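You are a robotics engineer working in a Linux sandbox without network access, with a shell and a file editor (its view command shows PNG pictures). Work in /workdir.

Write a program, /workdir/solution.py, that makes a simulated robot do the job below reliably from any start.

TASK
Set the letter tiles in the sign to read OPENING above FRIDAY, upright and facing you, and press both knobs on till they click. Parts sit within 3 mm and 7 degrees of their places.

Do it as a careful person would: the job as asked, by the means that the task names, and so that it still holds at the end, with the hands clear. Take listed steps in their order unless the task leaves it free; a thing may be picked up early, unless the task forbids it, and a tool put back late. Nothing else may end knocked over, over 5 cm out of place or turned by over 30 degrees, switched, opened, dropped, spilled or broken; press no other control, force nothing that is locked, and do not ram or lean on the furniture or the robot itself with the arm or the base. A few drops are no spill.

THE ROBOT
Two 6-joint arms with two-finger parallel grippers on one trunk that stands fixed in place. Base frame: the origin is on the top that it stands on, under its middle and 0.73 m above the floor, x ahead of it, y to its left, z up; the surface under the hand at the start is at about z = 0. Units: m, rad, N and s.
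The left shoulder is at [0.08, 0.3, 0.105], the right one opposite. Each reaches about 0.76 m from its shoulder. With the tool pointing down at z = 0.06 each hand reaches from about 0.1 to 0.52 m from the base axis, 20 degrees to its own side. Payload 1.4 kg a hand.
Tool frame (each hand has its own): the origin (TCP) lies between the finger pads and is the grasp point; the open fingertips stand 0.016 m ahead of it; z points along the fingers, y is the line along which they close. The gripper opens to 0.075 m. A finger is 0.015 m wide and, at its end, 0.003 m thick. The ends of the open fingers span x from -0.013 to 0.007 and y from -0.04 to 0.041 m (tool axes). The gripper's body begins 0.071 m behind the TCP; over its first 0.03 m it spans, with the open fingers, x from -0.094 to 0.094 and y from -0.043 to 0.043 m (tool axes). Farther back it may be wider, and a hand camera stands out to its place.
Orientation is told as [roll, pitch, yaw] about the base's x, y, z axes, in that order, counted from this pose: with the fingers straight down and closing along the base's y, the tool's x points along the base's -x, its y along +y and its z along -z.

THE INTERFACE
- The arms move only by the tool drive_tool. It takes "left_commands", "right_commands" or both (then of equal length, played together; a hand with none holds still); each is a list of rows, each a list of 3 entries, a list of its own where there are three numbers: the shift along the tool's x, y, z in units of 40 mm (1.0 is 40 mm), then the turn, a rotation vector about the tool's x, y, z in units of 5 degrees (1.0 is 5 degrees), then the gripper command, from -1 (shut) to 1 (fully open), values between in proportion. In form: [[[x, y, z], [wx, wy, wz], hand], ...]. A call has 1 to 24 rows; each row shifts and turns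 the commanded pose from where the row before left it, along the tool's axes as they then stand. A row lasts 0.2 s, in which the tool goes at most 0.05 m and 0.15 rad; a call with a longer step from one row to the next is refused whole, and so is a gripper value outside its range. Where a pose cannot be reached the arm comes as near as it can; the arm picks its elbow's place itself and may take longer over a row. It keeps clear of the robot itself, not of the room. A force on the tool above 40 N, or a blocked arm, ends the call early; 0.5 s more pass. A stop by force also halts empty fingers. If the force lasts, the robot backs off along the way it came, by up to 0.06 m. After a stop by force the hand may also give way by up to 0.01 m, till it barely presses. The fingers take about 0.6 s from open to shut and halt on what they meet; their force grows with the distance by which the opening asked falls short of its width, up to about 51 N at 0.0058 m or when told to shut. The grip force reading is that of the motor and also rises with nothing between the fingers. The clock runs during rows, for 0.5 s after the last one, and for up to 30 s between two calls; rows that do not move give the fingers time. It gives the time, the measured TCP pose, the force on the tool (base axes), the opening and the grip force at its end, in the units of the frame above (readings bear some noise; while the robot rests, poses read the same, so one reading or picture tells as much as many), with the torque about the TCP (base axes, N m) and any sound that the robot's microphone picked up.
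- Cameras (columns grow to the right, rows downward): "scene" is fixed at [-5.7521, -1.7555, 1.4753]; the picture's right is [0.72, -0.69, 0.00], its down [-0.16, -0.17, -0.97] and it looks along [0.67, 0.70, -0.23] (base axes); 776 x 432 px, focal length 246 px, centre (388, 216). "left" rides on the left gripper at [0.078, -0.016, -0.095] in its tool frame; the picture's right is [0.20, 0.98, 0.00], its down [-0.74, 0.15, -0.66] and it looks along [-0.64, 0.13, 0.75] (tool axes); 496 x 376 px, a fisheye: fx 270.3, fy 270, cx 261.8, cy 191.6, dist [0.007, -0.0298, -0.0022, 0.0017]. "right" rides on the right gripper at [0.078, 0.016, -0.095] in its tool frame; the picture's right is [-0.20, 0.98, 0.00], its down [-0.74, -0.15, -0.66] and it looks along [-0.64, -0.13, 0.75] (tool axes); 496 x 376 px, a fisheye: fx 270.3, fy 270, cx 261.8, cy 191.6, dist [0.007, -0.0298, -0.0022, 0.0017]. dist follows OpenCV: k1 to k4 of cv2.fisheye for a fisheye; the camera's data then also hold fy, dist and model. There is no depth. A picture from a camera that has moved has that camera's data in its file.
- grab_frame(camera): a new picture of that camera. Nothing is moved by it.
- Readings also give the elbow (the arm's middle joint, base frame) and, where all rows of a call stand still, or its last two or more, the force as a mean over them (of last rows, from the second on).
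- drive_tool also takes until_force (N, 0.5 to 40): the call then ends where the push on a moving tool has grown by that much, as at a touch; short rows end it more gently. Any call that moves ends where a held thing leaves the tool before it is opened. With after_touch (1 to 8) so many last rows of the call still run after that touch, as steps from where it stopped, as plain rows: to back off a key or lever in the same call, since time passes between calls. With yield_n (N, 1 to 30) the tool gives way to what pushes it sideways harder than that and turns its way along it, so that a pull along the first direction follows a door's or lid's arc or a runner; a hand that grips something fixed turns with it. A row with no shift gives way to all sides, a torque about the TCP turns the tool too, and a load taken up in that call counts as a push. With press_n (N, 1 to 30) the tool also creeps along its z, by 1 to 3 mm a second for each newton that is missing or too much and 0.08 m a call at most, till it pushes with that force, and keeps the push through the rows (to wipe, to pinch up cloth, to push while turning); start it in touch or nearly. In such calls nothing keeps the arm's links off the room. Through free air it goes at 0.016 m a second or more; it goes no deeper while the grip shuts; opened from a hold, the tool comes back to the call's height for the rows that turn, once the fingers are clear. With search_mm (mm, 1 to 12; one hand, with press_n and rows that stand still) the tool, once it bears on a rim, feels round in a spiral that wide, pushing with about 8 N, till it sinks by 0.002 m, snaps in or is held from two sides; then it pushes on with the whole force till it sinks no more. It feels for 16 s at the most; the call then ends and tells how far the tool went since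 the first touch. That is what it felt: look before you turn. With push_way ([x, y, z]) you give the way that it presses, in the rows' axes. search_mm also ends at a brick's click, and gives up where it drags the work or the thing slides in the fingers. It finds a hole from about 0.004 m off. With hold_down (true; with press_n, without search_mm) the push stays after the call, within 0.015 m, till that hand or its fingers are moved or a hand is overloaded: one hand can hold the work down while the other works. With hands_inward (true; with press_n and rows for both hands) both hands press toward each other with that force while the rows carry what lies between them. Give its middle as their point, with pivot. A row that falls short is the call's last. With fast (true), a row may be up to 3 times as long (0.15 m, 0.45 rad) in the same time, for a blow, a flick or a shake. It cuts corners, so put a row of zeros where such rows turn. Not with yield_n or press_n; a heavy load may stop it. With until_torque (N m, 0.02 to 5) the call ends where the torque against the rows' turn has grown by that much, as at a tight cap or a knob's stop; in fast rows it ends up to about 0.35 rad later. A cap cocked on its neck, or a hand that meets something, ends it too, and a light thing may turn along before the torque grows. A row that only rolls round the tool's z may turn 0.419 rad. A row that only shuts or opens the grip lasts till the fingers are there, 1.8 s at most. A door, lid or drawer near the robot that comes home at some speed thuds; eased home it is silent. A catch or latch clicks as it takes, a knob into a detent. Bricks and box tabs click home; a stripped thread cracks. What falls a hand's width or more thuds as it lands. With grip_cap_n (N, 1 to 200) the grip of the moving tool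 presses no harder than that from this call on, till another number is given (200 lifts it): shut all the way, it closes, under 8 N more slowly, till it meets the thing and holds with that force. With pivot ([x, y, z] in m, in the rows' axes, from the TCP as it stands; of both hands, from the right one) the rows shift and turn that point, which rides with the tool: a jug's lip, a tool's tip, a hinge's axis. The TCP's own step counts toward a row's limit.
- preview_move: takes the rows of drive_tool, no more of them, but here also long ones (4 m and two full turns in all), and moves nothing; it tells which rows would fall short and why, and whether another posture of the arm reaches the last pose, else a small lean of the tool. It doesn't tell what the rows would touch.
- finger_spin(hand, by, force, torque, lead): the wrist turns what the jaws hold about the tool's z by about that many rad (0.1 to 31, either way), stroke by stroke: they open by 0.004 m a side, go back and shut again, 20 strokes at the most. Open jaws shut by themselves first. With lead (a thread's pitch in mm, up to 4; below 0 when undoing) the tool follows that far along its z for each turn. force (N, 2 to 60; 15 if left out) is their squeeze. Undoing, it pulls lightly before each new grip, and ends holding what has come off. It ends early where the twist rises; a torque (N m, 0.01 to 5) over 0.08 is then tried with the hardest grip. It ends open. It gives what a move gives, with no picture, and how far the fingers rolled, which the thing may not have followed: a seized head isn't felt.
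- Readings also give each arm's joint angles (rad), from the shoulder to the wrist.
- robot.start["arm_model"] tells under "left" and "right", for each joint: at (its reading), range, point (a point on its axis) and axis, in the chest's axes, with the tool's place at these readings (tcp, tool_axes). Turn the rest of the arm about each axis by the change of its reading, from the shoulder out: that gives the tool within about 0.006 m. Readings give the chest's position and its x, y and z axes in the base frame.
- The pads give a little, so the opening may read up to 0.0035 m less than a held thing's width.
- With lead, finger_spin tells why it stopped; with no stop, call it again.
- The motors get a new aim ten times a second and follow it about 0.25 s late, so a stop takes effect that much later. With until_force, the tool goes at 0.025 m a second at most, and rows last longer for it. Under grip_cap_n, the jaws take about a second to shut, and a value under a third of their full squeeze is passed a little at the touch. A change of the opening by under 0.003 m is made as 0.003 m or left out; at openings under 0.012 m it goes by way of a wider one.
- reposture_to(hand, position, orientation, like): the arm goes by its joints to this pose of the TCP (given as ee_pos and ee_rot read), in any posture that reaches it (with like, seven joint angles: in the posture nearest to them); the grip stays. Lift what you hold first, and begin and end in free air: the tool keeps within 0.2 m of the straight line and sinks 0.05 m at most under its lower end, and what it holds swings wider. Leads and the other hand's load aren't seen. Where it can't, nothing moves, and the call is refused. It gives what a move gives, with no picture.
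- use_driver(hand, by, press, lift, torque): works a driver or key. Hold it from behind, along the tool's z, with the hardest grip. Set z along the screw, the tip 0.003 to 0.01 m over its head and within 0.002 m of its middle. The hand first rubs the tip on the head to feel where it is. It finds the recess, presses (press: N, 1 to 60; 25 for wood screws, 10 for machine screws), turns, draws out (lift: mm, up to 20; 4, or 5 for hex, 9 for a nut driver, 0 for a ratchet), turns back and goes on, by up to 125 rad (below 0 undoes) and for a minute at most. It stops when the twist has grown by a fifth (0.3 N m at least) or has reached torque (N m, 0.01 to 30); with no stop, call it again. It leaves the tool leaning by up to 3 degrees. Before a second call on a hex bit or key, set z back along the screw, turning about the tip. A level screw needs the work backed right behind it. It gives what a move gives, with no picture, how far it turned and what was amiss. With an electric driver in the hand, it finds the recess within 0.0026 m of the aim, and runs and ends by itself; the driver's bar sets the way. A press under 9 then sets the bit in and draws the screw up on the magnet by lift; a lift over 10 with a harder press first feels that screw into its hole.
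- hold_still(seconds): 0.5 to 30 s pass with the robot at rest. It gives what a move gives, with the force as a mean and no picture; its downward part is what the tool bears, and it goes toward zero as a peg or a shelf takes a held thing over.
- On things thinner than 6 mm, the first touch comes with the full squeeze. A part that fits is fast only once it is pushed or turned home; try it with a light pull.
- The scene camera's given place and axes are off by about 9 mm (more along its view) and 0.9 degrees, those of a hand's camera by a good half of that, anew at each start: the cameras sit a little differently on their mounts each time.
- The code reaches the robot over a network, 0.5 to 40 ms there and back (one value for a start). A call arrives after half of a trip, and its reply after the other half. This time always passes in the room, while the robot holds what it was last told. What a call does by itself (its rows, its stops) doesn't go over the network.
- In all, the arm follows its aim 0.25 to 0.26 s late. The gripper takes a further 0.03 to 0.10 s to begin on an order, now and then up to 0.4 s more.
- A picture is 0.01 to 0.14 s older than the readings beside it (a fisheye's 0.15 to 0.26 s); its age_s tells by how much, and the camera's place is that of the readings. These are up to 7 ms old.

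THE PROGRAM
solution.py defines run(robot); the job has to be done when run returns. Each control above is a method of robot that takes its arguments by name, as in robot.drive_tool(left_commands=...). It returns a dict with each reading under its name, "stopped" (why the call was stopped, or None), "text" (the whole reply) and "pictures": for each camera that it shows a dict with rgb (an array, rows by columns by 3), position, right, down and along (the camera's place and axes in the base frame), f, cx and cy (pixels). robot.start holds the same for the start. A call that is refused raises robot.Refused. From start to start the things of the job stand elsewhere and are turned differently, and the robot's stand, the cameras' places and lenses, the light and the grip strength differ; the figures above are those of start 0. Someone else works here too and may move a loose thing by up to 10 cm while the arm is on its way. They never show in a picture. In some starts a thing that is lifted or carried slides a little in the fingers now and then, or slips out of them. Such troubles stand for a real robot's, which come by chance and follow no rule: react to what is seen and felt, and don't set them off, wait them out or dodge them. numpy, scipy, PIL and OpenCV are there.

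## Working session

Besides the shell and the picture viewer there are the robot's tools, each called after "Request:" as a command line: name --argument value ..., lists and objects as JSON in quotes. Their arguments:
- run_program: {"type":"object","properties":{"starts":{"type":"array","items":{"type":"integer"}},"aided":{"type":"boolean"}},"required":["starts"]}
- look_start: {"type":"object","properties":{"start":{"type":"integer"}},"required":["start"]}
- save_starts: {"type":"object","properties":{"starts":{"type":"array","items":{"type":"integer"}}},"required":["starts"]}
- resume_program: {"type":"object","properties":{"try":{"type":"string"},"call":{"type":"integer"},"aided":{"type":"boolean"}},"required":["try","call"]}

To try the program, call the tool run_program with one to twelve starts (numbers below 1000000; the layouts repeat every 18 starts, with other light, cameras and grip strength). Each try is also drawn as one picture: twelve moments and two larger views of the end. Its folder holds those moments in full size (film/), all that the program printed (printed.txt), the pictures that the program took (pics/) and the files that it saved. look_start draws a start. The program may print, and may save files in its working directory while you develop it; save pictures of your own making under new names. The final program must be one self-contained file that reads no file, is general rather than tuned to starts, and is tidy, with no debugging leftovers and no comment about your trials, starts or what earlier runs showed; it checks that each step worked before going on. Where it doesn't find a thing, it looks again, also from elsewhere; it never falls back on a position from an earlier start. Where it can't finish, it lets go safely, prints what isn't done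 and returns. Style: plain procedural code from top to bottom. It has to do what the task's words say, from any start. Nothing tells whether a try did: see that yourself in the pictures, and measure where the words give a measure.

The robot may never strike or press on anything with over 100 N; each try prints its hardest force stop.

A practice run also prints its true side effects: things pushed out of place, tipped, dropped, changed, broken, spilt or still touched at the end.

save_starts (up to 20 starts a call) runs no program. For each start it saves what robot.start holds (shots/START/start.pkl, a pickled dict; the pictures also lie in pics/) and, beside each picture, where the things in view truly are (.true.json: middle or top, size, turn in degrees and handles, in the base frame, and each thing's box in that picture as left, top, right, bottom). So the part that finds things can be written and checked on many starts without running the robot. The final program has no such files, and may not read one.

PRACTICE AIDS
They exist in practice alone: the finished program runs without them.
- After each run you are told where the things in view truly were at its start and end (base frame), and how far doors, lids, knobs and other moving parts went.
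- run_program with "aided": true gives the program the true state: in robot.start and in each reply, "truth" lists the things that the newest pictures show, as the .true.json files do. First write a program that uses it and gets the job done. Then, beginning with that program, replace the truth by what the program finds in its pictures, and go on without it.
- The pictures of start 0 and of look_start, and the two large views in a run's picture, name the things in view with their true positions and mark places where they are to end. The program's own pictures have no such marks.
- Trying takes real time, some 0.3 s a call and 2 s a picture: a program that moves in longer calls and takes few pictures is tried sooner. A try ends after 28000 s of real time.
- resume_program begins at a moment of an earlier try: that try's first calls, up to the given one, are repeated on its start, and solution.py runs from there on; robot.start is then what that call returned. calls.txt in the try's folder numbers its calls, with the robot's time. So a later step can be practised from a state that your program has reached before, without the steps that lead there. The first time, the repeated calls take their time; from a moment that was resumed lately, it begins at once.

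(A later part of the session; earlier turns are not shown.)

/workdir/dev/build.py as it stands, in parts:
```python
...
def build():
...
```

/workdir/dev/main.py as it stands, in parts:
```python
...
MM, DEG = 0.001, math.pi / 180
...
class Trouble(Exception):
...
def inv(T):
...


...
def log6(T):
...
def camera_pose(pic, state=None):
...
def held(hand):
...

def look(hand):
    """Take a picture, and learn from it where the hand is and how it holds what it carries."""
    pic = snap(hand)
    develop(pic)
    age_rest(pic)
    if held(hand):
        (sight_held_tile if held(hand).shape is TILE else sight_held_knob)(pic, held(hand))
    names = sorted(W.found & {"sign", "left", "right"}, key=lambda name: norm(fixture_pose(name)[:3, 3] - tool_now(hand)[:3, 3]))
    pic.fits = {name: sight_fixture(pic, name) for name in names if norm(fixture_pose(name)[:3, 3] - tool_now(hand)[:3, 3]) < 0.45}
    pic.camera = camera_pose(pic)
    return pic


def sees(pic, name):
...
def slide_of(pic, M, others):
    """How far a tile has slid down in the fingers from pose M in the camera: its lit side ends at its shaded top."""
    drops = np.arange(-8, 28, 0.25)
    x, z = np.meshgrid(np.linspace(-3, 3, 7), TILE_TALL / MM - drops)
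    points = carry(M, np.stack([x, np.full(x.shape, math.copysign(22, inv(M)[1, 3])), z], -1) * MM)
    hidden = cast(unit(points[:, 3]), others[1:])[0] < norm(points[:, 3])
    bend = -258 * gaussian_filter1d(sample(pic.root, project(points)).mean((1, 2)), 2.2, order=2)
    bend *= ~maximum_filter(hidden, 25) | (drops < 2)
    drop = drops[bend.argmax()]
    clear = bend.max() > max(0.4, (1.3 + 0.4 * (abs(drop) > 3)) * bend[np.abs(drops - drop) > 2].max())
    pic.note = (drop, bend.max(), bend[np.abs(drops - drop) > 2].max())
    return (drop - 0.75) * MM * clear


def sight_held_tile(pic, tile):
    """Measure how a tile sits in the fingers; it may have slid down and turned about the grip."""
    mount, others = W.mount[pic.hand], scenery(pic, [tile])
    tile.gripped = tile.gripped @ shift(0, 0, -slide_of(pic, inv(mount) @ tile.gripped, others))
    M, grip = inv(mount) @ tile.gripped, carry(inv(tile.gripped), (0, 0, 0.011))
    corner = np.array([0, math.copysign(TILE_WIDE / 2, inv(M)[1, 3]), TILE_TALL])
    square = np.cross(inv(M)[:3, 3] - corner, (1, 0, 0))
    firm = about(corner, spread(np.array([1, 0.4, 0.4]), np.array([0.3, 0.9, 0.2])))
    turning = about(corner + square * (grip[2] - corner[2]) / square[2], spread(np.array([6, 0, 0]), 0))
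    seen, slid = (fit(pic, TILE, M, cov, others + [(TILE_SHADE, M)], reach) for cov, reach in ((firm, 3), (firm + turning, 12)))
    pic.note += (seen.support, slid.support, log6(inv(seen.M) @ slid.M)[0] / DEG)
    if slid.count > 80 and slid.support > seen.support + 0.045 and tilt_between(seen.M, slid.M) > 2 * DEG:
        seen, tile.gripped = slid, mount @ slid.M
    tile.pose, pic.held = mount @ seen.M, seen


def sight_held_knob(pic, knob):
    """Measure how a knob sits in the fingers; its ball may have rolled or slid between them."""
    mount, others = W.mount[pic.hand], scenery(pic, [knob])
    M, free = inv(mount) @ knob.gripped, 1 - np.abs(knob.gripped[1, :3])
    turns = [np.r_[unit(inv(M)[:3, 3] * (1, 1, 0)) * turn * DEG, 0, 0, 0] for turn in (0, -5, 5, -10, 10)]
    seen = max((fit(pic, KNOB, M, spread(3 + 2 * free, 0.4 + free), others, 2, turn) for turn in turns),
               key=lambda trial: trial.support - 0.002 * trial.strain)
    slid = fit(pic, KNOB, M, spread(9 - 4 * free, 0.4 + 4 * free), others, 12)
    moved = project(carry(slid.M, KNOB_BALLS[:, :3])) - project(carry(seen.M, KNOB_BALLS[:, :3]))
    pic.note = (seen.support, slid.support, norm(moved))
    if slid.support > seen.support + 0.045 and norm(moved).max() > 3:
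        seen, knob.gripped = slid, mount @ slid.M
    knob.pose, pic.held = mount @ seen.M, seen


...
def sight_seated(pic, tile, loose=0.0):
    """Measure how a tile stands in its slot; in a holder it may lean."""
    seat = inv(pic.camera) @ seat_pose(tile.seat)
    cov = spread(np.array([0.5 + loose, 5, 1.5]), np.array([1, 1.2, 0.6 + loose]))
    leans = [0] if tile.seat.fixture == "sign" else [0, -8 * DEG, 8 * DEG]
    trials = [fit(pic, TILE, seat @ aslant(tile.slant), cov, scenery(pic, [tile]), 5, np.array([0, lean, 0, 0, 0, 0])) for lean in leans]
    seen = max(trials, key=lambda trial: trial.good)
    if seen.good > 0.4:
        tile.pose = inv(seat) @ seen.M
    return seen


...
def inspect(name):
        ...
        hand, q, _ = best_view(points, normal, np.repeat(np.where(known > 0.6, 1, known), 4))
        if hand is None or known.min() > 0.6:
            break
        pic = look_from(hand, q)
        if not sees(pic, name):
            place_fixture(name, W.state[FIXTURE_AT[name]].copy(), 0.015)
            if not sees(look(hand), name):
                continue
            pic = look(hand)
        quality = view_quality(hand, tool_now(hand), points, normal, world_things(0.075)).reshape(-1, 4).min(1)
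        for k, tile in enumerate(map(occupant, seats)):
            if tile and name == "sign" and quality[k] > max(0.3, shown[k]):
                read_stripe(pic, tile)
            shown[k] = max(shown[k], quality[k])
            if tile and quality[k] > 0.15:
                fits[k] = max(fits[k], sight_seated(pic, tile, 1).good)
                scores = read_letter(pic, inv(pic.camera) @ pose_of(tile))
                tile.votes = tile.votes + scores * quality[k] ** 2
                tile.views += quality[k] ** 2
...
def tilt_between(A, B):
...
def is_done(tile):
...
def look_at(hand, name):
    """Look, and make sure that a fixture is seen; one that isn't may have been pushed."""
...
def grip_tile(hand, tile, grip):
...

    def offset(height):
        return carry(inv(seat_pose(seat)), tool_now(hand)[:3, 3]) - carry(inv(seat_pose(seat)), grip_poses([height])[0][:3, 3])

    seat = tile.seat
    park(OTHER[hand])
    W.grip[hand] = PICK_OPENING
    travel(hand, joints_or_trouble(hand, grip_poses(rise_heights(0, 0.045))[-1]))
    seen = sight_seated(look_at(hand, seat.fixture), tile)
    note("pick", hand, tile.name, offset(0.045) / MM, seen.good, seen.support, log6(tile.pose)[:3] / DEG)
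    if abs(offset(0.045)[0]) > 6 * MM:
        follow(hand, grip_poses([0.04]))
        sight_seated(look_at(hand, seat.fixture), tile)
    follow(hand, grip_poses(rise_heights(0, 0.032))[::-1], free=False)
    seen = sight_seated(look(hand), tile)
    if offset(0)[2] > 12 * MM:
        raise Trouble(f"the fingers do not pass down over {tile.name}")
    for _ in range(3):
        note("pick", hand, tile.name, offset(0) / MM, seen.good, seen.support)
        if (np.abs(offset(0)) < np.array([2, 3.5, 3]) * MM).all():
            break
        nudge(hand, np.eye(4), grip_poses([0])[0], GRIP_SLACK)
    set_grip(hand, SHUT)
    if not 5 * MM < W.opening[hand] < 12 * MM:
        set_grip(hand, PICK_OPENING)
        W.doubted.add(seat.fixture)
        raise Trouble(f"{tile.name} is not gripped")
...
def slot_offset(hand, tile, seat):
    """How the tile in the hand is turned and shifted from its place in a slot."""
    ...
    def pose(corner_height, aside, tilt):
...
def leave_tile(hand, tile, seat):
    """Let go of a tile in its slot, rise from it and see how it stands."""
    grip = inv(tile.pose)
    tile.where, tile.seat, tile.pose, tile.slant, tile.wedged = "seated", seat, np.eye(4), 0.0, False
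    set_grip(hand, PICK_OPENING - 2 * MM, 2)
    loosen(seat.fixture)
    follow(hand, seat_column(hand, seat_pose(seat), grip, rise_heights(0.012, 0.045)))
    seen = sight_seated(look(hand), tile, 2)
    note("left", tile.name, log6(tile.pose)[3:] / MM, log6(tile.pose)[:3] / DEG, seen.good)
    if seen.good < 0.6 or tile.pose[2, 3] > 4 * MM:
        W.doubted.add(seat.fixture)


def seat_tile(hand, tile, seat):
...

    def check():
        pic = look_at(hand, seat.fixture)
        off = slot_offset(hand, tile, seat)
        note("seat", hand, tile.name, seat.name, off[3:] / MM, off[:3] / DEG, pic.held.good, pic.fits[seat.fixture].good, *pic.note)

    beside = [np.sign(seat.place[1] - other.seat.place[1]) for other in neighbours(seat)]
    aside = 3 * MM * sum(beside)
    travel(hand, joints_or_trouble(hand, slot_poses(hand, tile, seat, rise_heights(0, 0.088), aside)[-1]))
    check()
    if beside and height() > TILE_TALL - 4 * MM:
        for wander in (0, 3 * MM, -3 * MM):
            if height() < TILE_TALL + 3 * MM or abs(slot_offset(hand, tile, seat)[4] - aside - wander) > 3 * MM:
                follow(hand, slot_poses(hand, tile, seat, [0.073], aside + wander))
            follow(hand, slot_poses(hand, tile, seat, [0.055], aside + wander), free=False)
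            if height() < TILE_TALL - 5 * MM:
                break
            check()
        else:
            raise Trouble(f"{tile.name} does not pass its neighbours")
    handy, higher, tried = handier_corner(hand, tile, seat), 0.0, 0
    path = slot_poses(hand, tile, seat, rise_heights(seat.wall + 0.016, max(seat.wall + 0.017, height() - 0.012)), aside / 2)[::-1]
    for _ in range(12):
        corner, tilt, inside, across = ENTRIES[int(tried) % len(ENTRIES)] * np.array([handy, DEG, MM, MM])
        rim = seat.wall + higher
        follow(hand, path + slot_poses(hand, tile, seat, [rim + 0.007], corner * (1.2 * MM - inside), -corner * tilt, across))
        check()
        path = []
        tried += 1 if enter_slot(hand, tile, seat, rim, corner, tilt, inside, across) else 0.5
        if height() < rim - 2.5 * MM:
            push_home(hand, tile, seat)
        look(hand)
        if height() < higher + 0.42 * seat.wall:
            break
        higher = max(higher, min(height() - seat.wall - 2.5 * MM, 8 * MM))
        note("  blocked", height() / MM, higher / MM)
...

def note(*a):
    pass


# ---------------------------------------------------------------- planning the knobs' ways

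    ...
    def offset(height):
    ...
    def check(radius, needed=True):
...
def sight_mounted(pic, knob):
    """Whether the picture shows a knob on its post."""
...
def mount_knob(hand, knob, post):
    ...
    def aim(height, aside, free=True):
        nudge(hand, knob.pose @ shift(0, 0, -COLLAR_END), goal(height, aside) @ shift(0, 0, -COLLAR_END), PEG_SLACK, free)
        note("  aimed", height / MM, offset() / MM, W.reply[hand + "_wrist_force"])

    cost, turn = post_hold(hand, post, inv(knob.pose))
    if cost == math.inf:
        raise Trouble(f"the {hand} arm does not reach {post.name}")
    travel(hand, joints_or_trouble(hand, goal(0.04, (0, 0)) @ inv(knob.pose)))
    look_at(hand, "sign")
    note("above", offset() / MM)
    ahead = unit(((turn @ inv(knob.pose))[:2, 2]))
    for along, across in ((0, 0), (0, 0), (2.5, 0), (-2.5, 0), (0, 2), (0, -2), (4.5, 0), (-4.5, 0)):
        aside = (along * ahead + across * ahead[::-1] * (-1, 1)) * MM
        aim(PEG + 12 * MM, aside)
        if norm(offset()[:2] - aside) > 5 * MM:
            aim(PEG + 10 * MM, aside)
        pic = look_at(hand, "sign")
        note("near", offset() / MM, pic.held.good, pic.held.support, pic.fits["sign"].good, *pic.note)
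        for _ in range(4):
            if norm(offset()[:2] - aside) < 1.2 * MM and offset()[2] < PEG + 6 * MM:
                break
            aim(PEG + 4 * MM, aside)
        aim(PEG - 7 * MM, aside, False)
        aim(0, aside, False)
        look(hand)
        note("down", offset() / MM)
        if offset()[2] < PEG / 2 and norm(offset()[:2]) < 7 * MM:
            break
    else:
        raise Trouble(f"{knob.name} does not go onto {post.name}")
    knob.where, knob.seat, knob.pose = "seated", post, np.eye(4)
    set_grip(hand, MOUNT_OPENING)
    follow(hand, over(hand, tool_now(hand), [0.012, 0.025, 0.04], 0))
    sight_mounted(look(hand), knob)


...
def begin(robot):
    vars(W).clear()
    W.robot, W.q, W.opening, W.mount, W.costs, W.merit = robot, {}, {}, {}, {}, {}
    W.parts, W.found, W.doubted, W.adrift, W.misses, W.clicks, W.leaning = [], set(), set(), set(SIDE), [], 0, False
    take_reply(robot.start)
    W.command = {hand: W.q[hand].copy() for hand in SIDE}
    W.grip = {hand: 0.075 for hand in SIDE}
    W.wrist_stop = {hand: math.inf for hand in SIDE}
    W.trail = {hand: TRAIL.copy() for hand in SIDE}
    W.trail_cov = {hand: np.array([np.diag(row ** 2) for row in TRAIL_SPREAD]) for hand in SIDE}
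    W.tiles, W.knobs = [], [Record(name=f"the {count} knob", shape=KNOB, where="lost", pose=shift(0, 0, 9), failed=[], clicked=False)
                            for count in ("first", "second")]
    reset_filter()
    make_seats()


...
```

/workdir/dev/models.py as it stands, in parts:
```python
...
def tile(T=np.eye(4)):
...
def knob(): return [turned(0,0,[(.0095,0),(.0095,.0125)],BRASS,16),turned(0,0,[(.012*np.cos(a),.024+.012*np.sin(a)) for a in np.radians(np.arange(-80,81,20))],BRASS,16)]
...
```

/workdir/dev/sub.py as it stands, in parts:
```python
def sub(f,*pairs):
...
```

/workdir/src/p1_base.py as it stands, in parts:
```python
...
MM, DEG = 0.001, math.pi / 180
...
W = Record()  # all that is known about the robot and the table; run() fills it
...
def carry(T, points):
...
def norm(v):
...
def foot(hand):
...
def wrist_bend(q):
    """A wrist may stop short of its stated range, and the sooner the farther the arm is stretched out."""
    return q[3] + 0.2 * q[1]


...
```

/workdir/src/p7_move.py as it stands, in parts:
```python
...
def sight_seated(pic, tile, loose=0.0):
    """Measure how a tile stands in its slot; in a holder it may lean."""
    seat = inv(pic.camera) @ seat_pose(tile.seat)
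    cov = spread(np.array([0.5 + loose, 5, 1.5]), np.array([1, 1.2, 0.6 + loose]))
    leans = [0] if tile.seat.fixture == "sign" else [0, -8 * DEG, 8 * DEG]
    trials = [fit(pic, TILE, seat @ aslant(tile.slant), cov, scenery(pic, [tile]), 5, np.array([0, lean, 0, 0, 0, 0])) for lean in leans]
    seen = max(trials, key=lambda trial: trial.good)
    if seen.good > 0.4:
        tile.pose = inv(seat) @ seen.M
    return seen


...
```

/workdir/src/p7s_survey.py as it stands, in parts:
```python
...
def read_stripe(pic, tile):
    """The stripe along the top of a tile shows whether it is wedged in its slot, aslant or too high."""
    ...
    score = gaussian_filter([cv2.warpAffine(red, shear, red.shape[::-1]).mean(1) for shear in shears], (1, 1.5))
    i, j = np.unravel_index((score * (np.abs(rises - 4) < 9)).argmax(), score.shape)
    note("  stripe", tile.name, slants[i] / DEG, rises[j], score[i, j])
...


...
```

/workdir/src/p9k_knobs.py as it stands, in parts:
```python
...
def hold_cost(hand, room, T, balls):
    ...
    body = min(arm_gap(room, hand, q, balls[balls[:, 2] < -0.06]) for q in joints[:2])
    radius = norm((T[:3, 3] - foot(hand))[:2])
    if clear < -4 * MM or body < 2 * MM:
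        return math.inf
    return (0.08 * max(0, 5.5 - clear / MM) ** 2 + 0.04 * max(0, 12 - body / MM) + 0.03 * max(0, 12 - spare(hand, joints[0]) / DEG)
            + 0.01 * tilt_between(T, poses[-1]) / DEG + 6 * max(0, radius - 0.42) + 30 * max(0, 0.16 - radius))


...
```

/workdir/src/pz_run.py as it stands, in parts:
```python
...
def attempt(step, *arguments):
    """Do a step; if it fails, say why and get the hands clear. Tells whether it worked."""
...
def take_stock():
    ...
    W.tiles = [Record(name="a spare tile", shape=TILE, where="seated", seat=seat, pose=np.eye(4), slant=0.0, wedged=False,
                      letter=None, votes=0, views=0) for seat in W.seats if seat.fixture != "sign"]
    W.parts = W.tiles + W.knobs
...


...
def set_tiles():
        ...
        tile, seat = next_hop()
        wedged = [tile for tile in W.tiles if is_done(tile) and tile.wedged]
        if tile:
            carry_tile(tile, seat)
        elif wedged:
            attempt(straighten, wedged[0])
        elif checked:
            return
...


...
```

View /tmp/v.png

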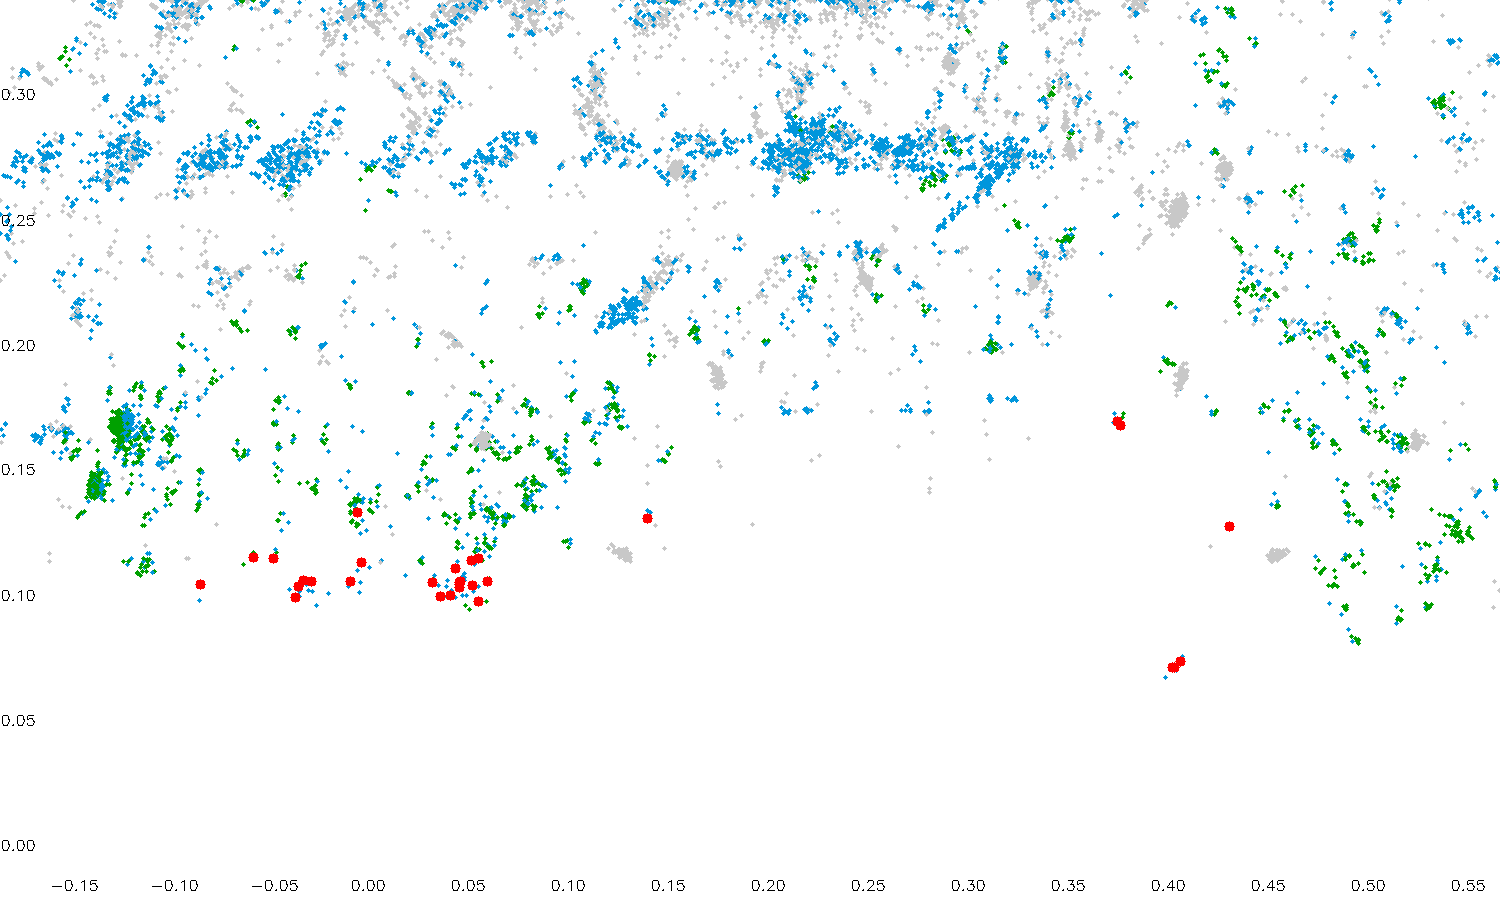

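```bash
cd /workdir/dev; cat > e.py <<'EOF'
from sub import *
sub('p1_base.py',('return q[3] + 0.2 * q[1]','return q[3] + 0.2 * q[1] - 0.1 * q[2]'))
sub('p7_move.py',('''    seen = max(trials, key=lambda trial: trial.good)
    if seen.good > 0.4:''','''    seen = max(trials, key=lambda trial: trial.support + 0.1 * trial.good)
    if seen.good > 0.4:'''))
sub('p7s_survey.py',('''(score * (np.abs(rises - 4) < 9)).argmax()''','''(score * (np.abs(rises - 4) < 9) * (1 - 0.02 * np.abs(rises))).argmax()'''))
sub('p9k_knobs.py',('''    radius = norm((T[:3, 3] - foot(hand))[:2])
''','''    radius, palm = norm((T[:3, 3] - foot(hand))[:2]), carry(T, (-0.015, 0, -0.075))
'''),('''            + 0.01 * tilt_between(T, poses[-1]) / DEG + 6 * max(0, radius - 0.42) + 30 * max(0, 0.16 - radius))''',
'''            + 0.01 * tilt_between(T, poses[-1]) / DEG + 6 * max(0, radius - 0.42) + 30 * max(0, 0.16 - radius)
            + 60 * max(0, 0.124 - palm[0]) * (abs(palm[1]) < 0.25))'''))
sub('pz_run.py',('''        wedged = [tile for tile in W.tiles if is_done(tile) and tile.wedged]
''','''        wedged = [tile for tile in W.tiles if is_done(tile) and tile.wedged and tile.eased < 3]
'''),('''            attempt(straighten, wedged[0])
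''','''            wedged[0].eased += 1
            attempt(straighten, wedged[0])
'''),('''letter=None, votes=0, views=0)''','''eased=0, letter=None, votes=0, views=0)'''))
EOF
python3 e.py; python3 build.py; cat build.py; cat ../src/p2_shapes.py ../src/p3_vision.py ../src/p5_find.py
```

```text
import glob,os
def build():
    src=''.join(open(f).read() for f in sorted(glob.glob('/workdir/src/p*.py'))).rstrip('\n')+'\n'
    if src!=open('/workdir/dev/main.py').read():
        t=f'/workdir/dev/main.{os.getpid()}'; open(t,'w').write(src); os.replace(t,'/workdir/dev/main.py')
if __name__=='__main__': build()
# ---------------------------------------------------------------- shapes (millimetres)

TABLE, DARK, BASE, BRASS, WOOD, CREAM, BROWN, INK = range(8)
TILE_THICK, TILE_WIDE, TILE_TALL = 9 * MM, 44 * MM, 66 * MM
BALL_RADIUS, COLLAR_END = 12.5 * MM, 24 * MM


def solid(corners, material):
    """A convex body with its edges and face planes."""
    points = np.array(corners, float) * MM
    hull = ConvexHull(points)
    edges, normals = [], []
    for i, (triangle, beside) in enumerate(zip(hull.simplices, hull.neighbors)):
        for k, j in enumerate(beside):
            if j > i and hull.equations[i, :3] @ hull.equations[j, :3] < 0.9995:
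                edges.append(np.delete(triangle, k))
                normals.append(hull.equations[[i, j], :3])
    middle = (points.min(0) + points.max(0)) / 2
    return Record(points=points, edges=np.array(edges), normals=np.array(normals), material=material,
                  planes=np.unique(hull.equations.round(7), axis=0), middle=middle,
                  radius=norm(points - middle).max())


def box(xs, ys, zs, material):
    return solid([(x, y, z) for x in xs for y in ys for z in zs], material)


def turned(x, y, rings, material, sides=16):
    angles = np.arange(sides) * 2 * math.pi / sides
    return solid([(x + r * math.cos(a), y + r * math.sin(a), z) for r, z in rings for a in angles], material)


def rail(slots, gap, length, outer, wall, end, material):
    """A row of slots: two side walls and the dividers between them."""
    x, _, z = slots[0]
    ys = sorted(slot[1] for slot in slots)
    first, last = ys[0] - length / 2 - end, ys[-1] + length / 2 + end
    walls = [box((x + k * gap / 2, x + k * outer / 2), (first, last), (z, z + wall), material) for k in (-1, 1)]
    spans = zip([first] + [y + length / 2 for y in ys], [y - length / 2 for y in ys] + [last])
    return walls + [box((x - gap / 2, x + gap / 2), span, (z, z + wall), material) for span in spans]


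# Slots from left to right, back row first. A thing's x points away from the robot.
SIGN_ROWS = [[(30, (3 - i) * 50.1, 56) for i in range(7)], [(-30, (2.5 - i) * 50.1, 12) for i in range(6)]]
SIGN_WALL, HOLDER_WALL = 15.2, 11.0
POSTS = [(30, 192.4, 104), (30, -192.4, 104)]
HOLDER_ROWS = {hand: [[(36, (1.5 - i) * 54, 40) for i in range(4)],
                      [(-34, (1 + side / 2 - i) * 54, 12) for i in range(3)]] for hand, side in SIDE.items()}


def sign_shape():
    parts = [box((-49.6, 49.6), (-205, 205), (0, 12), BASE), box((17.1, 42.9), (-178, 178), (12, 56), BASE)]
    for row in SIGN_ROWS:
        parts += rail(row, 11.35, 46.4, 18.9, SIGN_WALL, 3.8, BRASS)
    for x, y, z in POSTS:
        parts += [turned(x, y, [(9.5, 12), (9.5, z)], BRASS),
                  turned(x, y, [(3.8, z), (3.8, z + 10), (2.3, z + 12)], BRASS, 10)]
    return parts


def holder_shape(hand):
    parts = [box((-54.5, 54.5), (-110, 110), (0, 12), WOOD), box((22.7, 49.3), (-109.5, 109.5), (12, 40), WOOD)]
    for row in HOLDER_ROWS[hand]:
        parts += rail(row, 13, 47, 19.5, HOLDER_WALL, 3.4, WOOD)
    return parts


def drawing_shape():
    """A leaning sheet with a picture of the finished sign on it."""
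    def patch(ys, heights, proud, material):
        return solid([(-96 + z * 184 / 265 - d, y, z) for y in ys for z in heights for d in (0, proud)], material)
    return [solid([(x, y, z) for x, z in ((-96, 0), (96, 0), (88, 265)) for y in (-210, 210)], CREAM),
            patch((-194, 194), (41, 53), 0.3, BASE), patch((-171, 171), (53, 131), 0.3, BASE),
            patch((-142, 142), (61, 119), 0.6, CREAM), patch((-192, -175), (53, 200), 0.3, BRASS),
            patch((175, 192), (53, 200), 0.3, BRASS)]


def finger_shapes(opening):
    """Both fingers in the tool's frame, from sections of (z, x range, y range)."""
    sections = [(16, (-5.5, 5.9), (0, 2.6)), (-4.5, (-24.3, 4.1), (0.6, 6.9)), (-36.3, (-55.2, 5.3), (3.2, 18.3))]
    return [solid([(x, k * (opening / MM / 2 + y), z) for z, xs, ys in sections[j:j + 2] for x in xs for y in ys], DARK)
            for k in (-1, 1) for j in (0, 1)]


def hand_shape(opening):
    """All of the gripper that its own camera sees."""
    half = opening / MM / 2
    roots = [solid([(x, k * (half + y), z) for z, xs, ys in [(-36.3, (-55.2, 5.3), (3.2, 18.3)), (-57, (-70, 9), (1, 31)),
                                                             (-72, (-70, 9), (1, 31))] for x in xs for y in ys], DARK)
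             for k in (-1, 1)]
    return finger_shapes(opening) + roots + [box((-100, 0), (-60, 60), (-120, -64), DARK)]


# A tile's origin is the middle of its bottom, and its letter looks along -x.
# A knob's origin is the middle of its ball, and its collar lies along -z.
TILE = [box((-4.5, 4), (-22, 22), (0, 66), CREAM), box((4, 4.5), (-21.5, 21.5), (0.5, 65.5), BROWN)]
TILE_SHADE = [box((-6, 6), (-23, 23), (63, 68), DARK)]  # between the fingers, the top of a tile lies in their shadow
KNOB = [turned(0, 0, [(10.15, -23.2), (10.15, -10.9)], BRASS),
        turned(0, 0, [(12.65 * math.cos(a * DEG), 12.65 * math.sin(a * DEG)) for a in range(-80, 81, 20)], BRASS)]
FIXTURES = {"sign": sign_shape(), "left": holder_shape("left"), "right": holder_shape("right"),
            "drawing": drawing_shape(), "carton": [box((-70, 70), (-110, 110), (0, 80), WOOD)]}


# ---------------------------------------------------------------- pictures

# Pictures are turned by half a turn, so that the fingers hang from the top.
FOCAL, CENTRE, SIZE = np.array([270.3, 270.0]), np.array([233.2, 183.4]), (496, 376)
LENS = (0.007, -0.0298, -0.0022, 0.0017)

# How each material looks beside the gripper's body: share, then mean and spread of
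# log(red / green), log(green / blue) and log(green).
LOOKS = [
    (TABLE, 1.5, (-0.16, -0.085, 1.25), (0.025, 0.025, 0.22)), (TABLE, 0.5, (-0.135, -0.06, 0.7), (0.03, 0.035, 0.35)),
    (DARK, 1.0, (-0.01, -0.01, 0.15), (0.03, 0.035, 0.22)), (DARK, 0.5, (0.02, 0.05, -0.1), (0.04, 0.045, 0.3)),
    (BASE, 0.6, (0.14, -0.03, 0.55), (0.05, 0.035, 0.28)), (BASE, 0.4, (0.27, 0.1, -0.1), (0.05, 0.055, 0.3)),
    (BRASS, 0.4, (0.35, 0.8, 0.1), (0.08, 0.16, 0.4)), (BRASS, 0.6, (0.17, 0.56, 0.85), (0.07, 0.12, 0.45)),
    (WOOD, 0.45, (0.25, 0.36, 0.8), (0.035, 0.05, 0.3)), (WOOD, 0.55, (0.17, 0.25, 1.2), (0.035, 0.045, 0.25)),
    (CREAM, 0.7, (0.06, 0.09, 1.35), (0.04, 0.045, 0.28)), (CREAM, 0.4, (-0.01, 0.01, 1.6), (0.03, 0.04, 0.25)),
    (BROWN, 0.5, (0.39, 0.43, 0.5), (0.055, 0.065, 0.25)),
    (INK, 0.4, (0.6, 0.21, 0.15), (0.14, 0.11, 0.3)), (INK, 0.1, (0.32, 0.15, 0.65), (0.07, 0.06, 0.2)),
]
COLOUR_LOW, COLOUR_STEP, COLOUR_BINS = np.array([-0.6, -0.6, 1.7]), np.array([0.025, 0.035, 0.07]), (90, 75, 58)


def lens(angle):
    square = angle * angle
    return 1 + square * (LENS[0] + square * (LENS[1] + square * (LENS[2] + square * LENS[3])))


def project(points):
    off = np.hypot(points[..., 0], points[..., 1]) + 1e-12
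    angle = np.minimum(np.arctan2(off, points[..., 2]), 1.5)
    return CENTRE + FOCAL * points[..., :2] * (angle * lens(angle) / off)[..., None]


def rays_of(pixels):
    flat = (pixels - CENTRE) / FOCAL
    angle = off = norm(flat) + 1e-12
    for _ in range(8):
        angle = off / lens(np.minimum(angle, 1.3))
    return np.concatenate([flat * (np.sin(angle) / off)[..., None], np.cos(angle)[..., None]], -1)


def in_view(pixels, margin=4):
    inside = ((pixels > margin) & (pixels < np.array(SIZE) - 1 - margin)).all(-1)
    return inside & (norm(pixels - CENTRE) < 262)


def sample(image, pixels):
    """An image of bytes at an array of pixels (rows, columns, 2), from 0 to 1; it may have many channels."""
    at = pixels.astype(np.float32)
    if image.ndim == 3 and image.shape[2] > 4:
        return np.concatenate([sample(image[..., :4], at), sample(image[..., 4:], at)], -1)
    return cv2.remap(image, at[..., 0], at[..., 1], cv2.INTER_LINEAR, borderMode=cv2.BORDER_REPLICATE) / np.float32(255)


def colour_of(rgb):
    logs = np.log(rgb + 6)
    return np.stack([logs[..., 0] - logs[..., 1], logs[..., 1] - logs[..., 2], logs[..., 1]], -1)


def colour_bin(colour):
    bins = np.clip((colour - COLOUR_LOW) / COLOUR_STEP, 0, np.array(COLOUR_BINS) - 1).astype(int)
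    return np.ravel_multi_index(np.moveaxis(bins, -1, 0), COLOUR_BINS)


def make_palette(images):
    """A table from colour to the chance of each material, for one camera's cast and exposure."""
    body = np.median([colour_of(cv2.blur(image[12:44, 180:300].astype(np.float32), (5, 5))) for image in images], (0, 1, 2))
    random = np.random.default_rng(0)
    counts = np.zeros((8, np.prod(COLOUR_BINS)), np.float32)
    for material, share, mean, deviation in LOOKS:
        noise = random.normal(size=(60000, 3)) / np.sqrt(random.chisquare(7, (60000, 1)) / 7)
        a, b, green = (body + mean + noise * deviation).clip(-3, 8).T
        rgb = (np.exp(np.stack([green + a, green, green - b], -1)) - 6).clip(0, 255)
        counts[material] += share * np.bincount(colour_bin(colour_of(rgb)), minlength=counts.shape[1])
    counts = counts.reshape(8, *COLOUR_BINS)
    counts = (gaussian_filter(counts, (0, 1, 1, 1)) + 0.02 * gaussian_filter(counts, (0, 4, 4, 4))).reshape(8, -1)
    return np.ascontiguousarray((255 * counts / (counts.sum(0) + 1e-3)).T.round(), np.uint8)


def develop(pic):
    """Work out which material each pixel shows."""
    rgb = pic.image.astype(np.float32)
    pic.root = np.uint8(15.8 * np.sqrt(rgb + 4) + 0.5)
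    pic.chance = W.palette[pic.hand][colour_bin(colour_of(cv2.GaussianBlur(rgb, (0, 0), 0.6)))]


def cast(rays, things):
    """Depth, material and index of what each ray meets first; a thing is (solids, pose in the camera)."""
    depth, material, index = np.full(len(rays), np.inf), np.full(len(rays), TABLE), np.full(len(rays), -1)
    for k, (solids, M) in enumerate(things):
        eye, ways = -M[:3, :3].T @ M[:3, 3], rays @ M[:3, :3]
        for part in solids:
            to_middle = part.middle - eye
            gap = to_middle @ to_middle - part.radius ** 2
            near = np.flatnonzero(ways @ to_middle > math.sqrt(gap)) if gap > 0 else np.arange(len(ways))
            height = -(part.planes[:, :3] @ eye + part.planes[:, 3])
            front = height < 0
            if not len(near) or not front.any():
                continue
            rate = part.planes[:, :3] @ ways[near].T
            enter = (height[front, None] / np.minimum(rate[front], -1e-9)).max(0)
            leave = (height[~front, None] / np.maximum(rate[~front], 1e-9)).min(0)
            hit = (enter < leave) & (enter < depth[near])
            depth[near[hit]], material[near[hit]], index[near[hit]] = enter[hit], part.material, k
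    return depth, material, index


def outline(solids, M, others, spacing=3.0):
    """Points on the visible edges of a thing, with their normals in the picture and the materials on both sides."""
    eye = -M[:3, :3].T @ M[:3, 3]
    ends = np.concatenate([part.points[part.edges] for part in solids])
    normals = np.concatenate([part.normals for part in solids])
    facing = np.einsum("ejk,ek->ej", normals, eye - ends[:, 0]) > 0
    sharp = np.einsum("ek,ek->e", normals[:, 0], normals[:, 1]) < 0.6
    ends = ends[(facing[:, 0] != facing[:, 1]) | (facing[:, 0] & sharp)]
    along = ends[:, 1] - ends[:, 0]
    count = np.ceil(norm(along) * FOCAL[0] / norm(ends.mean(1) - eye) / spacing).astype(int).clip(1, 150)
    edge = np.repeat(np.arange(len(count)), count)
    share = (np.arange(len(edge)) - np.repeat(np.cumsum(count) - count, count) + 0.5) / count[edge]
    points = ends[edge, 0] + along[edge] * share[:, None]
    pixels, distance = project(carry(M, points)), norm(points - eye)
    tangent = project(carry(M, points + 1e-4 * unit(along)[edge])) - pixels
    keep = in_view(pixels) & (norm(tangent) * distance > 2e-5 * FOCAL[0])
    points, pixels, distance, across = points[keep], pixels[keep], distance[keep], unit(tangent[keep, ::-1] * (-1, 1))
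    rays = rays_of(np.concatenate([pixels - 1.2 * across, pixels, pixels + 1.2 * across]))
    depth, material, index = (v.reshape(3, -1) for v in cast(rays, [(solids, M)] + others))
    keep = (depth[1] > distance - 0.7 * MM) & (index == 0).any(0) & ~((index > 0) & (depth < distance - 4 * MM)).any(0)
    return Record(points=points[keep], across=across[keep], before=material[0, keep], after=material[2, keep])


def contrast(pic, edges, line):
    chance, each = sample(pic.chance, line), np.arange(len(line))
    return (chance[each, :, edges.after] - chance[each, :, edges.before]) * in_view(line, 0)


def match(pic, edges, pixels, reach):
    """For each edge point: how far along its normal the picture shows that edge, and how clearly."""
    step = max(0.5, reach / 5)
    steps = np.arange(-round(2.5 * reach / step) - 6, round(2.5 * reach / step) + 7) * step
    line = pixels[:, None] + edges.across[:, None] * steps[None, :, None]
    taps = np.arange(-6, 7)
    kernel = taps * np.exp(-(taps * step / max(1.5, reach / 2)) ** 2 / 2)
    score = correlate1d(contrast(pic, edges, line), kernel / kernel[7:].sum(), axis=1).clip(0, None) / 2
    if reach <= 1.5:
        slope = 3.2 * norm(correlate1d(sample(pic.root, line), [-0.5, -1, -1, 0, 1, 1, 0.5], axis=1))
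        score = slope / (slope + 1) * (0.3 + score)
    score, steps, each = score[:, 6:-6], steps[6:-6], np.arange(len(pixels))
    best = np.argmax(score * np.exp(-(steps / (1.5 * reach)) ** 2 / 2), 1).clip(1, len(steps) - 2)
    for _ in range(2):
        best = (best + np.argmax([score[each, best + k] + 1e-9 * (k == 0) for k in (-1, 0, 1)], 0) - 1).clip(1, len(steps) - 2)
    left, peak, right = (score[each, best + k] for k in (-1, 0, 1))
    between = ((right - left) / (2 * (2 * peak - left - right) + 1e-6)).clip(-0.5, 0.5)
    return steps[best] + step * between, peak * ((peak >= left) & (peak >= right))


def fit(pic, solids, M, cov, others=(), reach=12, start=np.zeros(6)):
    """Move a thing from its expected pose M in the camera, within cov, till its edges lie on the picture's.

    The result tells the pose, the share of edges that were found (good) and their number (count).
    """
    change, nudges = start, [exp6(1e-5 * axis) for axis in np.eye(6)]
    for width in [r for r in (24, 16, 12, 8, 5, 3, 2, 1.5, 1) if r <= max(reach, 2)]:
        edges = outline(solids, M @ exp6(change), list(others), 3 if width < 8 else 6)
        if len(edges.points) < 10:
            return Record(M=M, change=start, good=0.0, count=0, support=0.0, strain=0.0)
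        for _ in range(2):
            now = M @ exp6(change)
            pixels = project(carry(now, edges.points))
            offset, clear = match(pic, edges, pixels, width)
            J = np.stack([((project(carry(now @ nudge, edges.points)) - pixels) * edges.across).sum(1)
                          for nudge in nudges], 1) / 1e-5
            offset = offset + J @ change
            for _ in range(4):
                weight = (clear / width) ** 2 / (1 + ((offset - J @ change) / (0.7 * width)) ** 2) ** 2
                weight /= max(0.5, (clear ** 2).sum() / 60)
                info = J.T @ (J * weight[:, None])
                pull = np.linalg.solve(np.eye(6) + info @ cov, J.T @ (weight * offset))
                change = cov @ pull
    M = M @ exp6(change)
    line = project(carry(M, edges.points))[:, None] + edges.across[:, None] * np.array([-2.0, 2.0])[:, None]
    found = (np.diff(contrast(pic, edges, line))[:, 0] > 0.5)[edges.before != edges.after]
    return Record(M=M, change=change, pull=pull, info=info, strain=float(pull @ change),
                  support=float(np.mean(clear / (1 + (offset - J @ change) ** 2))),
                  good=float(found.mean()) if len(found) else 0.0, count=len(found))


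# ---------------------------------------------------------------- finding things

CELL = 10 * MM
GRID_X, GRID_Y = np.arange(-0.05, 0.85, CELL), np.arange(-0.95, 0.95, CELL)
LEVELS = np.array([0, 12, 30, 50, 70, 95, 130, 170, 210, 250]) * MM
GRID = np.stack(np.meshgrid(LEVELS, GRID_X, GRID_Y, indexing="ij"), -1)[..., [1, 2, 0]]
PIXELS = np.stack(np.meshgrid(np.arange(0.0, SIZE[0]), np.arange(0.0, SIZE[1])), -1)
RAYS = rays_of(PIXELS)
ALIKE = np.eye(8, dtype=np.float32)
ALIKE[[BASE, BASE, CREAM, BROWN], [INK, BROWN, INK, INK]] = 0.6


def calibrate_mount(hand, pics):
    """Find where the camera truly sits on the gripper, from the fingers' outline. Tells whether that fits well."""
    side = SIDE[hand]
    axes = np.array([[-side * 0.2025, 0.739, -0.643], [-0.9792, -side * 0.153, side * 0.133], [0, 0.656, 0.754]])
    given = frame(rot(rotvec(axes)), (0.078, -side * 0.016, -0.095))
    lever = np.stack([log6(given @ exp6(1e-5 * axis) @ inv(given)) / 1e-5 for axis in np.eye(6)], 1)
    M, cov = inv(given), lever @ spread(0.5, np.array([4, 4, 10])) @ lever.T
    for wide in (True, False):
        group = [pic for pic in pics if pic.hand == hand and (pic.opening > 0.05) == wide]
        steady = Record(chance=np.zeros_like(group[0].chance), root=np.uint8(np.mean([pic.root for pic in group], 0, np.float32)))
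        steady.chance[..., DARK] = np.sort([pic.chance[..., DARK] for pic in group], 0)[len(group) // 4]
        steady.chance[..., TABLE] = 255 - steady.chance[..., DARK]
        gripper, change = hand_shape(np.mean([pic.opening for pic in group])), np.zeros(6)
        for reach in (24, 16, 8) if wide else (5,):
            seen = fit(steady, gripper[:4], M, cov, [(gripper[4:], M @ exp6(change))], reach, change)
            change = seen.change
        M, cov = seen.M, np.linalg.inv(np.linalg.inv(cov) + seen.info)
    W.mount[hand] = inv(M)
    note("mount", hand, seen.good)
    return seen.good > 0.8


def mask_of(things, grow):
    """The pixels that these things cover, grown by some pixels."""
    covered = cast(RAYS[1::3, 1::3].reshape(-1, 3), things)[2].reshape(RAYS[1::3, 1::3].shape[:2]) >= 0
    covered = cv2.resize(covered.astype(np.uint8), SIZE, interpolation=cv2.INTER_NEAREST)
    return cv2.dilate(covered, cv2.getStructuringElement(cv2.MORPH_ELLIPSE, (2 * grow + 1,) * 2)) > 0


def vote_volume(pics):
    """For each material and each cell over the table: how well the pictures agree that it is there."""
    total, views = np.zeros(GRID.shape[:3] + (8,), np.float32), np.zeros(GRID.shape[:3], np.float32)
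    for pic in pics:
        points = carry(inv(camera_pose(pic)), GRID).reshape(-1, len(GRID_Y), 3)
        pixels = project(points)
        free = 255 * np.uint8(~mask_of(scenery(pic)[:1], 5) & in_view(PIXELS))
        weight = (sample(free, pixels) * in_view(pixels) * np.minimum(1, (0.4 / norm(points)) ** 3)).reshape(views.shape)
        total += sample(cv2.blur(pic.chance, (5, 5)), pixels).reshape(total.shape) * weight[..., None]
        views += weight
    share = total @ ALIKE.T / (views[..., None] + 1e-6)
    return np.moveaxis((share - 0.4) * (views / (views + 0.1))[..., None], -1, 0)


def likely_places(volume, solids, count):
    """The x, y and yaw at which a thing best explains the volume."""
    ends = np.concatenate([part.points for part in solids])
    eye = np.array([-0.25, 0, 0.35])
    shadow = eye[:2] + (ends[:, :2] - eye[:2]) * (eye[2] / (eye[2] - np.minimum(ends[:, 2:], 0.15)))
    low, high = shadow.min(0) - 0.04, shadow.max(0) + (0, 0.04)
    rays = unit(np.array([(x, y, 0) for x in np.linspace(low[0], high[0], 24) for y in np.linspace(low[1], high[1], 28)]) - eye)
    depth, material, index = cast(rays, [(solids, shift(*-eye))])
    points = eye + rays * np.minimum(depth, -eye[2] / rays[:, 2])[:, None]
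    around = (points[:, 0] < 0) & (np.abs(points[:, 1]) < ends[:, 1].max() + 0.04)
    points, material = points[(index == 0) | around], material[(index == 0) | around]
    weights = 1 / np.sqrt(np.bincount(material)[material])
    levels = np.abs(points[:, 2:] - LEVELS).argmin(1)
    padded, yaws = np.pad(volume, ((0, 0), (0, 0), (45, 45), (45, 45))), np.arange(-50, 51, 5) * DEG
    score = np.zeros((len(yaws), len(GRID_X), len(GRID_Y)), np.float32)
    for k, yaw in enumerate(yaws):
        cells = np.round(points @ rz(yaw).T / CELL).astype(int) + 45
        for (i, j, _), level, kind, weight in zip(cells, levels, material, weights / weights.sum()):
            score[k] += weight * padded[kind, level, i:i + len(GRID_X), j:j + len(GRID_Y)]
    peaks = np.argwhere((score == maximum_filter(score, (7, 7, 7))) & (score > 0.02))
    peaks = sorted(peaks, key=lambda at: -score[tuple(at)])[:count]
    return [np.array([GRID_X[i], GRID_Y[j], yaws[k]]) for k, i, j in peaks]


def with_tiles(name):
    """A fixture's shape; a holder's with all its slots filled."""
    slots = sum(HOLDER_ROWS.get(name, []), [])
    return FIXTURES[name] + [solid(part.points / MM + slot, part.material) for slot in slots for part in TILE]


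def showing(pics, name):
    """The pictures that show a fixture, the fullest view first."""
    def fullness(pic):
        points = carry(inv(camera_pose(pic)) @ fixture_pose(name), np.concatenate([part.points for part in FIXTURES[name][:2]]))
        return in_view(project(points)).mean() ** 2 / norm(points).mean()
    return sorted((pic for pic in pics if fullness(pic) > 0.3), key=fullness, reverse=True)


def find_fixture(name, pics, volume):
    """Try the likeliest places of a fixture on the pictures, and keep the one that fits them best."""
    solids = with_tiles(name)
    before, best = (W.state.copy(), W.cov.copy()), (0, None, None)
    for place in likely_places(volume, solids, 4):
        W.state, W.cov = before[0].copy(), before[1].copy()
        if any(norm(place[:2] - fixture_pose(other)[:2, 3]) < 0.1 for other in W.found - {name}):
            continue
        place_fixture(name, place, 0.015)
        fits = []
        for pic in showing(pics, name)[:4]:
            age_rest(pic)
            fits.append(sight_fixture(pic, name, solids, 0.3))
        merit = sum(seen.good * seen.agrees for seen in fits if seen) / max(2, len(fits))
        best = max(best, (merit, W.state, W.cov), key=lambda trial: trial[0])
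        if merit > 0.7:
            break
    W.merit[name] = best[0]
    if best[0] > 0.25:
        W.state, W.cov = best[1:]
    else:
        W.state, W.cov = before
        W.found.discard(name)
```

```bash
cd /workdir/dev; cat > e.py <<'EOF'
from sub import *
sub('p5_find.py',('''    W.merit[name] = best[0]
''','''    note("merit", name, best[0])
'''))
sub('pz_run.py',('''W.robot, W.q, W.opening, W.mount, W.costs, W.merit = robot, {}, {}, {}, {}, {}''','''W.robot, W.q, W.opening, W.mount, W.costs = robot, {}, {}, {}, {}'''))
sub('p7_move.py',('''    pic.note = (drop, bend.max(), bend[np.abs(drops - drop) > 2].max())
''','''    note("  slide", drop, bend.max(), bend[np.abs(drops - drop) > 2].max())
'''),('''    pic.note += (seen.support, slid.support, log6(inv(seen.M) @ slid.M)[0] / DEG)
''','''    note("  held", seen.good, seen.support, slid.support, log6(inv(seen.M) @ slid.M)[0] / DEG)
'''),('''    tile.pose, pic.held = mount @ seen.M, seen
''','''    tile.pose = mount @ seen.M
'''),('''    pic.note = (seen.support, slid.support, norm(moved))
''','''    note("  held", log6(inv(M) @ seen.M)[:3] / DEG, seen.good, seen.count, seen.support, slid.support, norm(moved))
'''),('''    knob.pose, pic.held = mount @ seen.M, seen
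''','''    knob.pose = mount @ seen.M
'''),('''        tile.pose = inv(seat) @ seen.M
''','''        tile.pose = inv(seat) @ seen.M
    note("  seated", tile.name, seen.good, seen.support, log6(tile.pose) / ([DEG] * 3 + [MM] * 3))
'''),('''    pic.camera = camera_pose(pic)
    return pic
''','''    pic.camera = camera_pose(pic)
    note("  look", *[f"{name} {seen.good:.2f}" for name, seen in pic.fits.items() if seen])
    return pic
'''))
sub('p9_tiles.py',('''    seen = sight_seated(look_at(hand, seat.fixture), tile)
    note("pick", hand, tile.name, offset(0.045) / MM, seen.good, seen.support, log6(tile.pose)[:3] / DEG)
''','''    sight_seated(look_at(hand, seat.fixture), tile)
    note("pick", hand, tile.name, offset(0.045) / MM)
'''),('''    seen = sight_seated(look(hand), tile)
''','''    sight_seated(look(hand), tile)
'''),('''offset(0) / MM, seen.good, seen.support)''','''offset(0) / MM)'''),
('''    def check():
        pic = look_at(hand, seat.fixture)
        off = slot_offset(hand, tile, seat)
        note("seat", hand, tile.name, seat.name, off[3:] / MM, off[:3] / DEG, pic.held.good, pic.fits[seat.fixture].good, *pic.note)

''',''),
('''aside)[-1]))
    check()
''','''aside)[-1]))
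    look_at(hand, seat.fixture)
    note("seat", hand, tile.name, seat.name, slot_offset(hand, tile, seat) / ([DEG] * 3 + [MM] * 3))
'''),('''                break
            check()
''','''                break
            look_at(hand, seat.fixture)
'''),('''across))
        check()
''','''across))
        look_at(hand, seat.fixture)
'''),('''    note("left", tile.name, log6(tile.pose)[3:] / MM, log6(tile.pose)[:3] / DEG, seen.good)
''',''))
sub('p9k_knobs.py',('''    pic = look(hand)
    note("held", log6(inv(knob.gripped) @ knob.pose)[:3] / DEG, knob.pose[:3, 3] / MM, pic.held.good, pic.held.count, *pic.note)
''','''    look(hand)
'''),('''        pic = look_at(hand, "sign")
        note("near", offset() / MM, pic.held.good, pic.held.support, pic.fits["sign"].good, *pic.note)
''','''        look_at(hand, "sign")
        note("near", offset() / MM)
'''),('''[0.012, 0.025, 0.04], 0))
    sight_mounted(look(hand), knob)
''','''[0.012, 0.025, 0.04], 0))
'''))
EOF
python3 e.py; python3 build.py; cat > final.py <<'EOF'
"""main.py without its notes -> the final program; reports names that nothing uses."""
import re,ast,sys
import build; build.build()
s=open('/workdir/dev/main.py').read()
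s=s.replace('def note(*a):\n    pass\n\n\n','')
s=re.sub(r'(?m)^ +note\(.*\n','',s)
assert 'note(' not in s
tree=ast.parse(s)
loads={n.id for n in ast.walk(tree) if isinstance(n,ast.Name) and isinstance(n.ctx,ast.Load)}
attrs={n.attr for n in ast.walk(tree) if isinstance(n,ast.Attribute) and isinstance(n.ctx,ast.Load)}
for n in ast.walk(tree):
    if isinstance(n,ast.FunctionDef):
        if n.name not in loads and n.name!='run': print('unused def',n.name)
        L={m.id for m in ast.walk(n) if isinstance(m,ast.Name) and isinstance(m.ctx,ast.Load)}
        for m in ast.walk(n):
            if isinstance(m,ast.Name) and isinstance(m.ctx,ast.Store) and m.id not in L and m.id!='_': print('unused local',n.name,m.id)
            if isinstance(m,ast.arg) and m.arg not in L: print('unused arg',n.name,m.arg)
    if isinstance(n,ast.Attribute) and isinstance(n.ctx,ast.Store) and n.attr not in attrs: print('unused attr',n.attr)
    if isinstance(n,ast.Call) and getattr(n.func,'id','')=='Record':
        for k in n.keywords:
            if k.arg not in attrs: print('unused field',k.arg)
    if isinstance(n,(ast.Import,ast.ImportFrom)):
        for a in n.names:
            if (a.asname or a.name) not in loads: print('unused import',a.name)
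for n in tree.body:
    for m in ast.walk(n) if isinstance(n,ast.Assign) else []:
        if isinstance(m,ast.Name) and isinstance(m.ctx,ast.Store) and m.id not in loads and m.id!='_': print('unused global',m.id)
import builtins
stores={n.id for n in ast.walk(tree) if isinstance(n,ast.Name) and isinstance(n.ctx,ast.Store)}|{n.name for n in ast.walk(tree) if isinstance(n,(ast.FunctionDef,ast.ClassDef,ast.ExceptHandler))}|{n.arg for n in ast.walk(tree) if isinstance(n,ast.arg)}|{a.asname or a.name for n in ast.walk(tree) if isinstance(n,(ast.Import,ast.ImportFrom)) for a in n.names}
print('undefined',loads-stores-set(dir(builtins)))
print('lines',s.count('\n'),'longest',max(map(len,s.splitlines())),'over 120:',sum(len(l)>120 for l in s.splitlines()))
open('/workdir/dev/final_out.py','w').write(s)
EOF
python3 final.py
```

```text
unused def wrap
unused def read_pose
undefined set()
lines 2387 longest 152 over 120: 65
```

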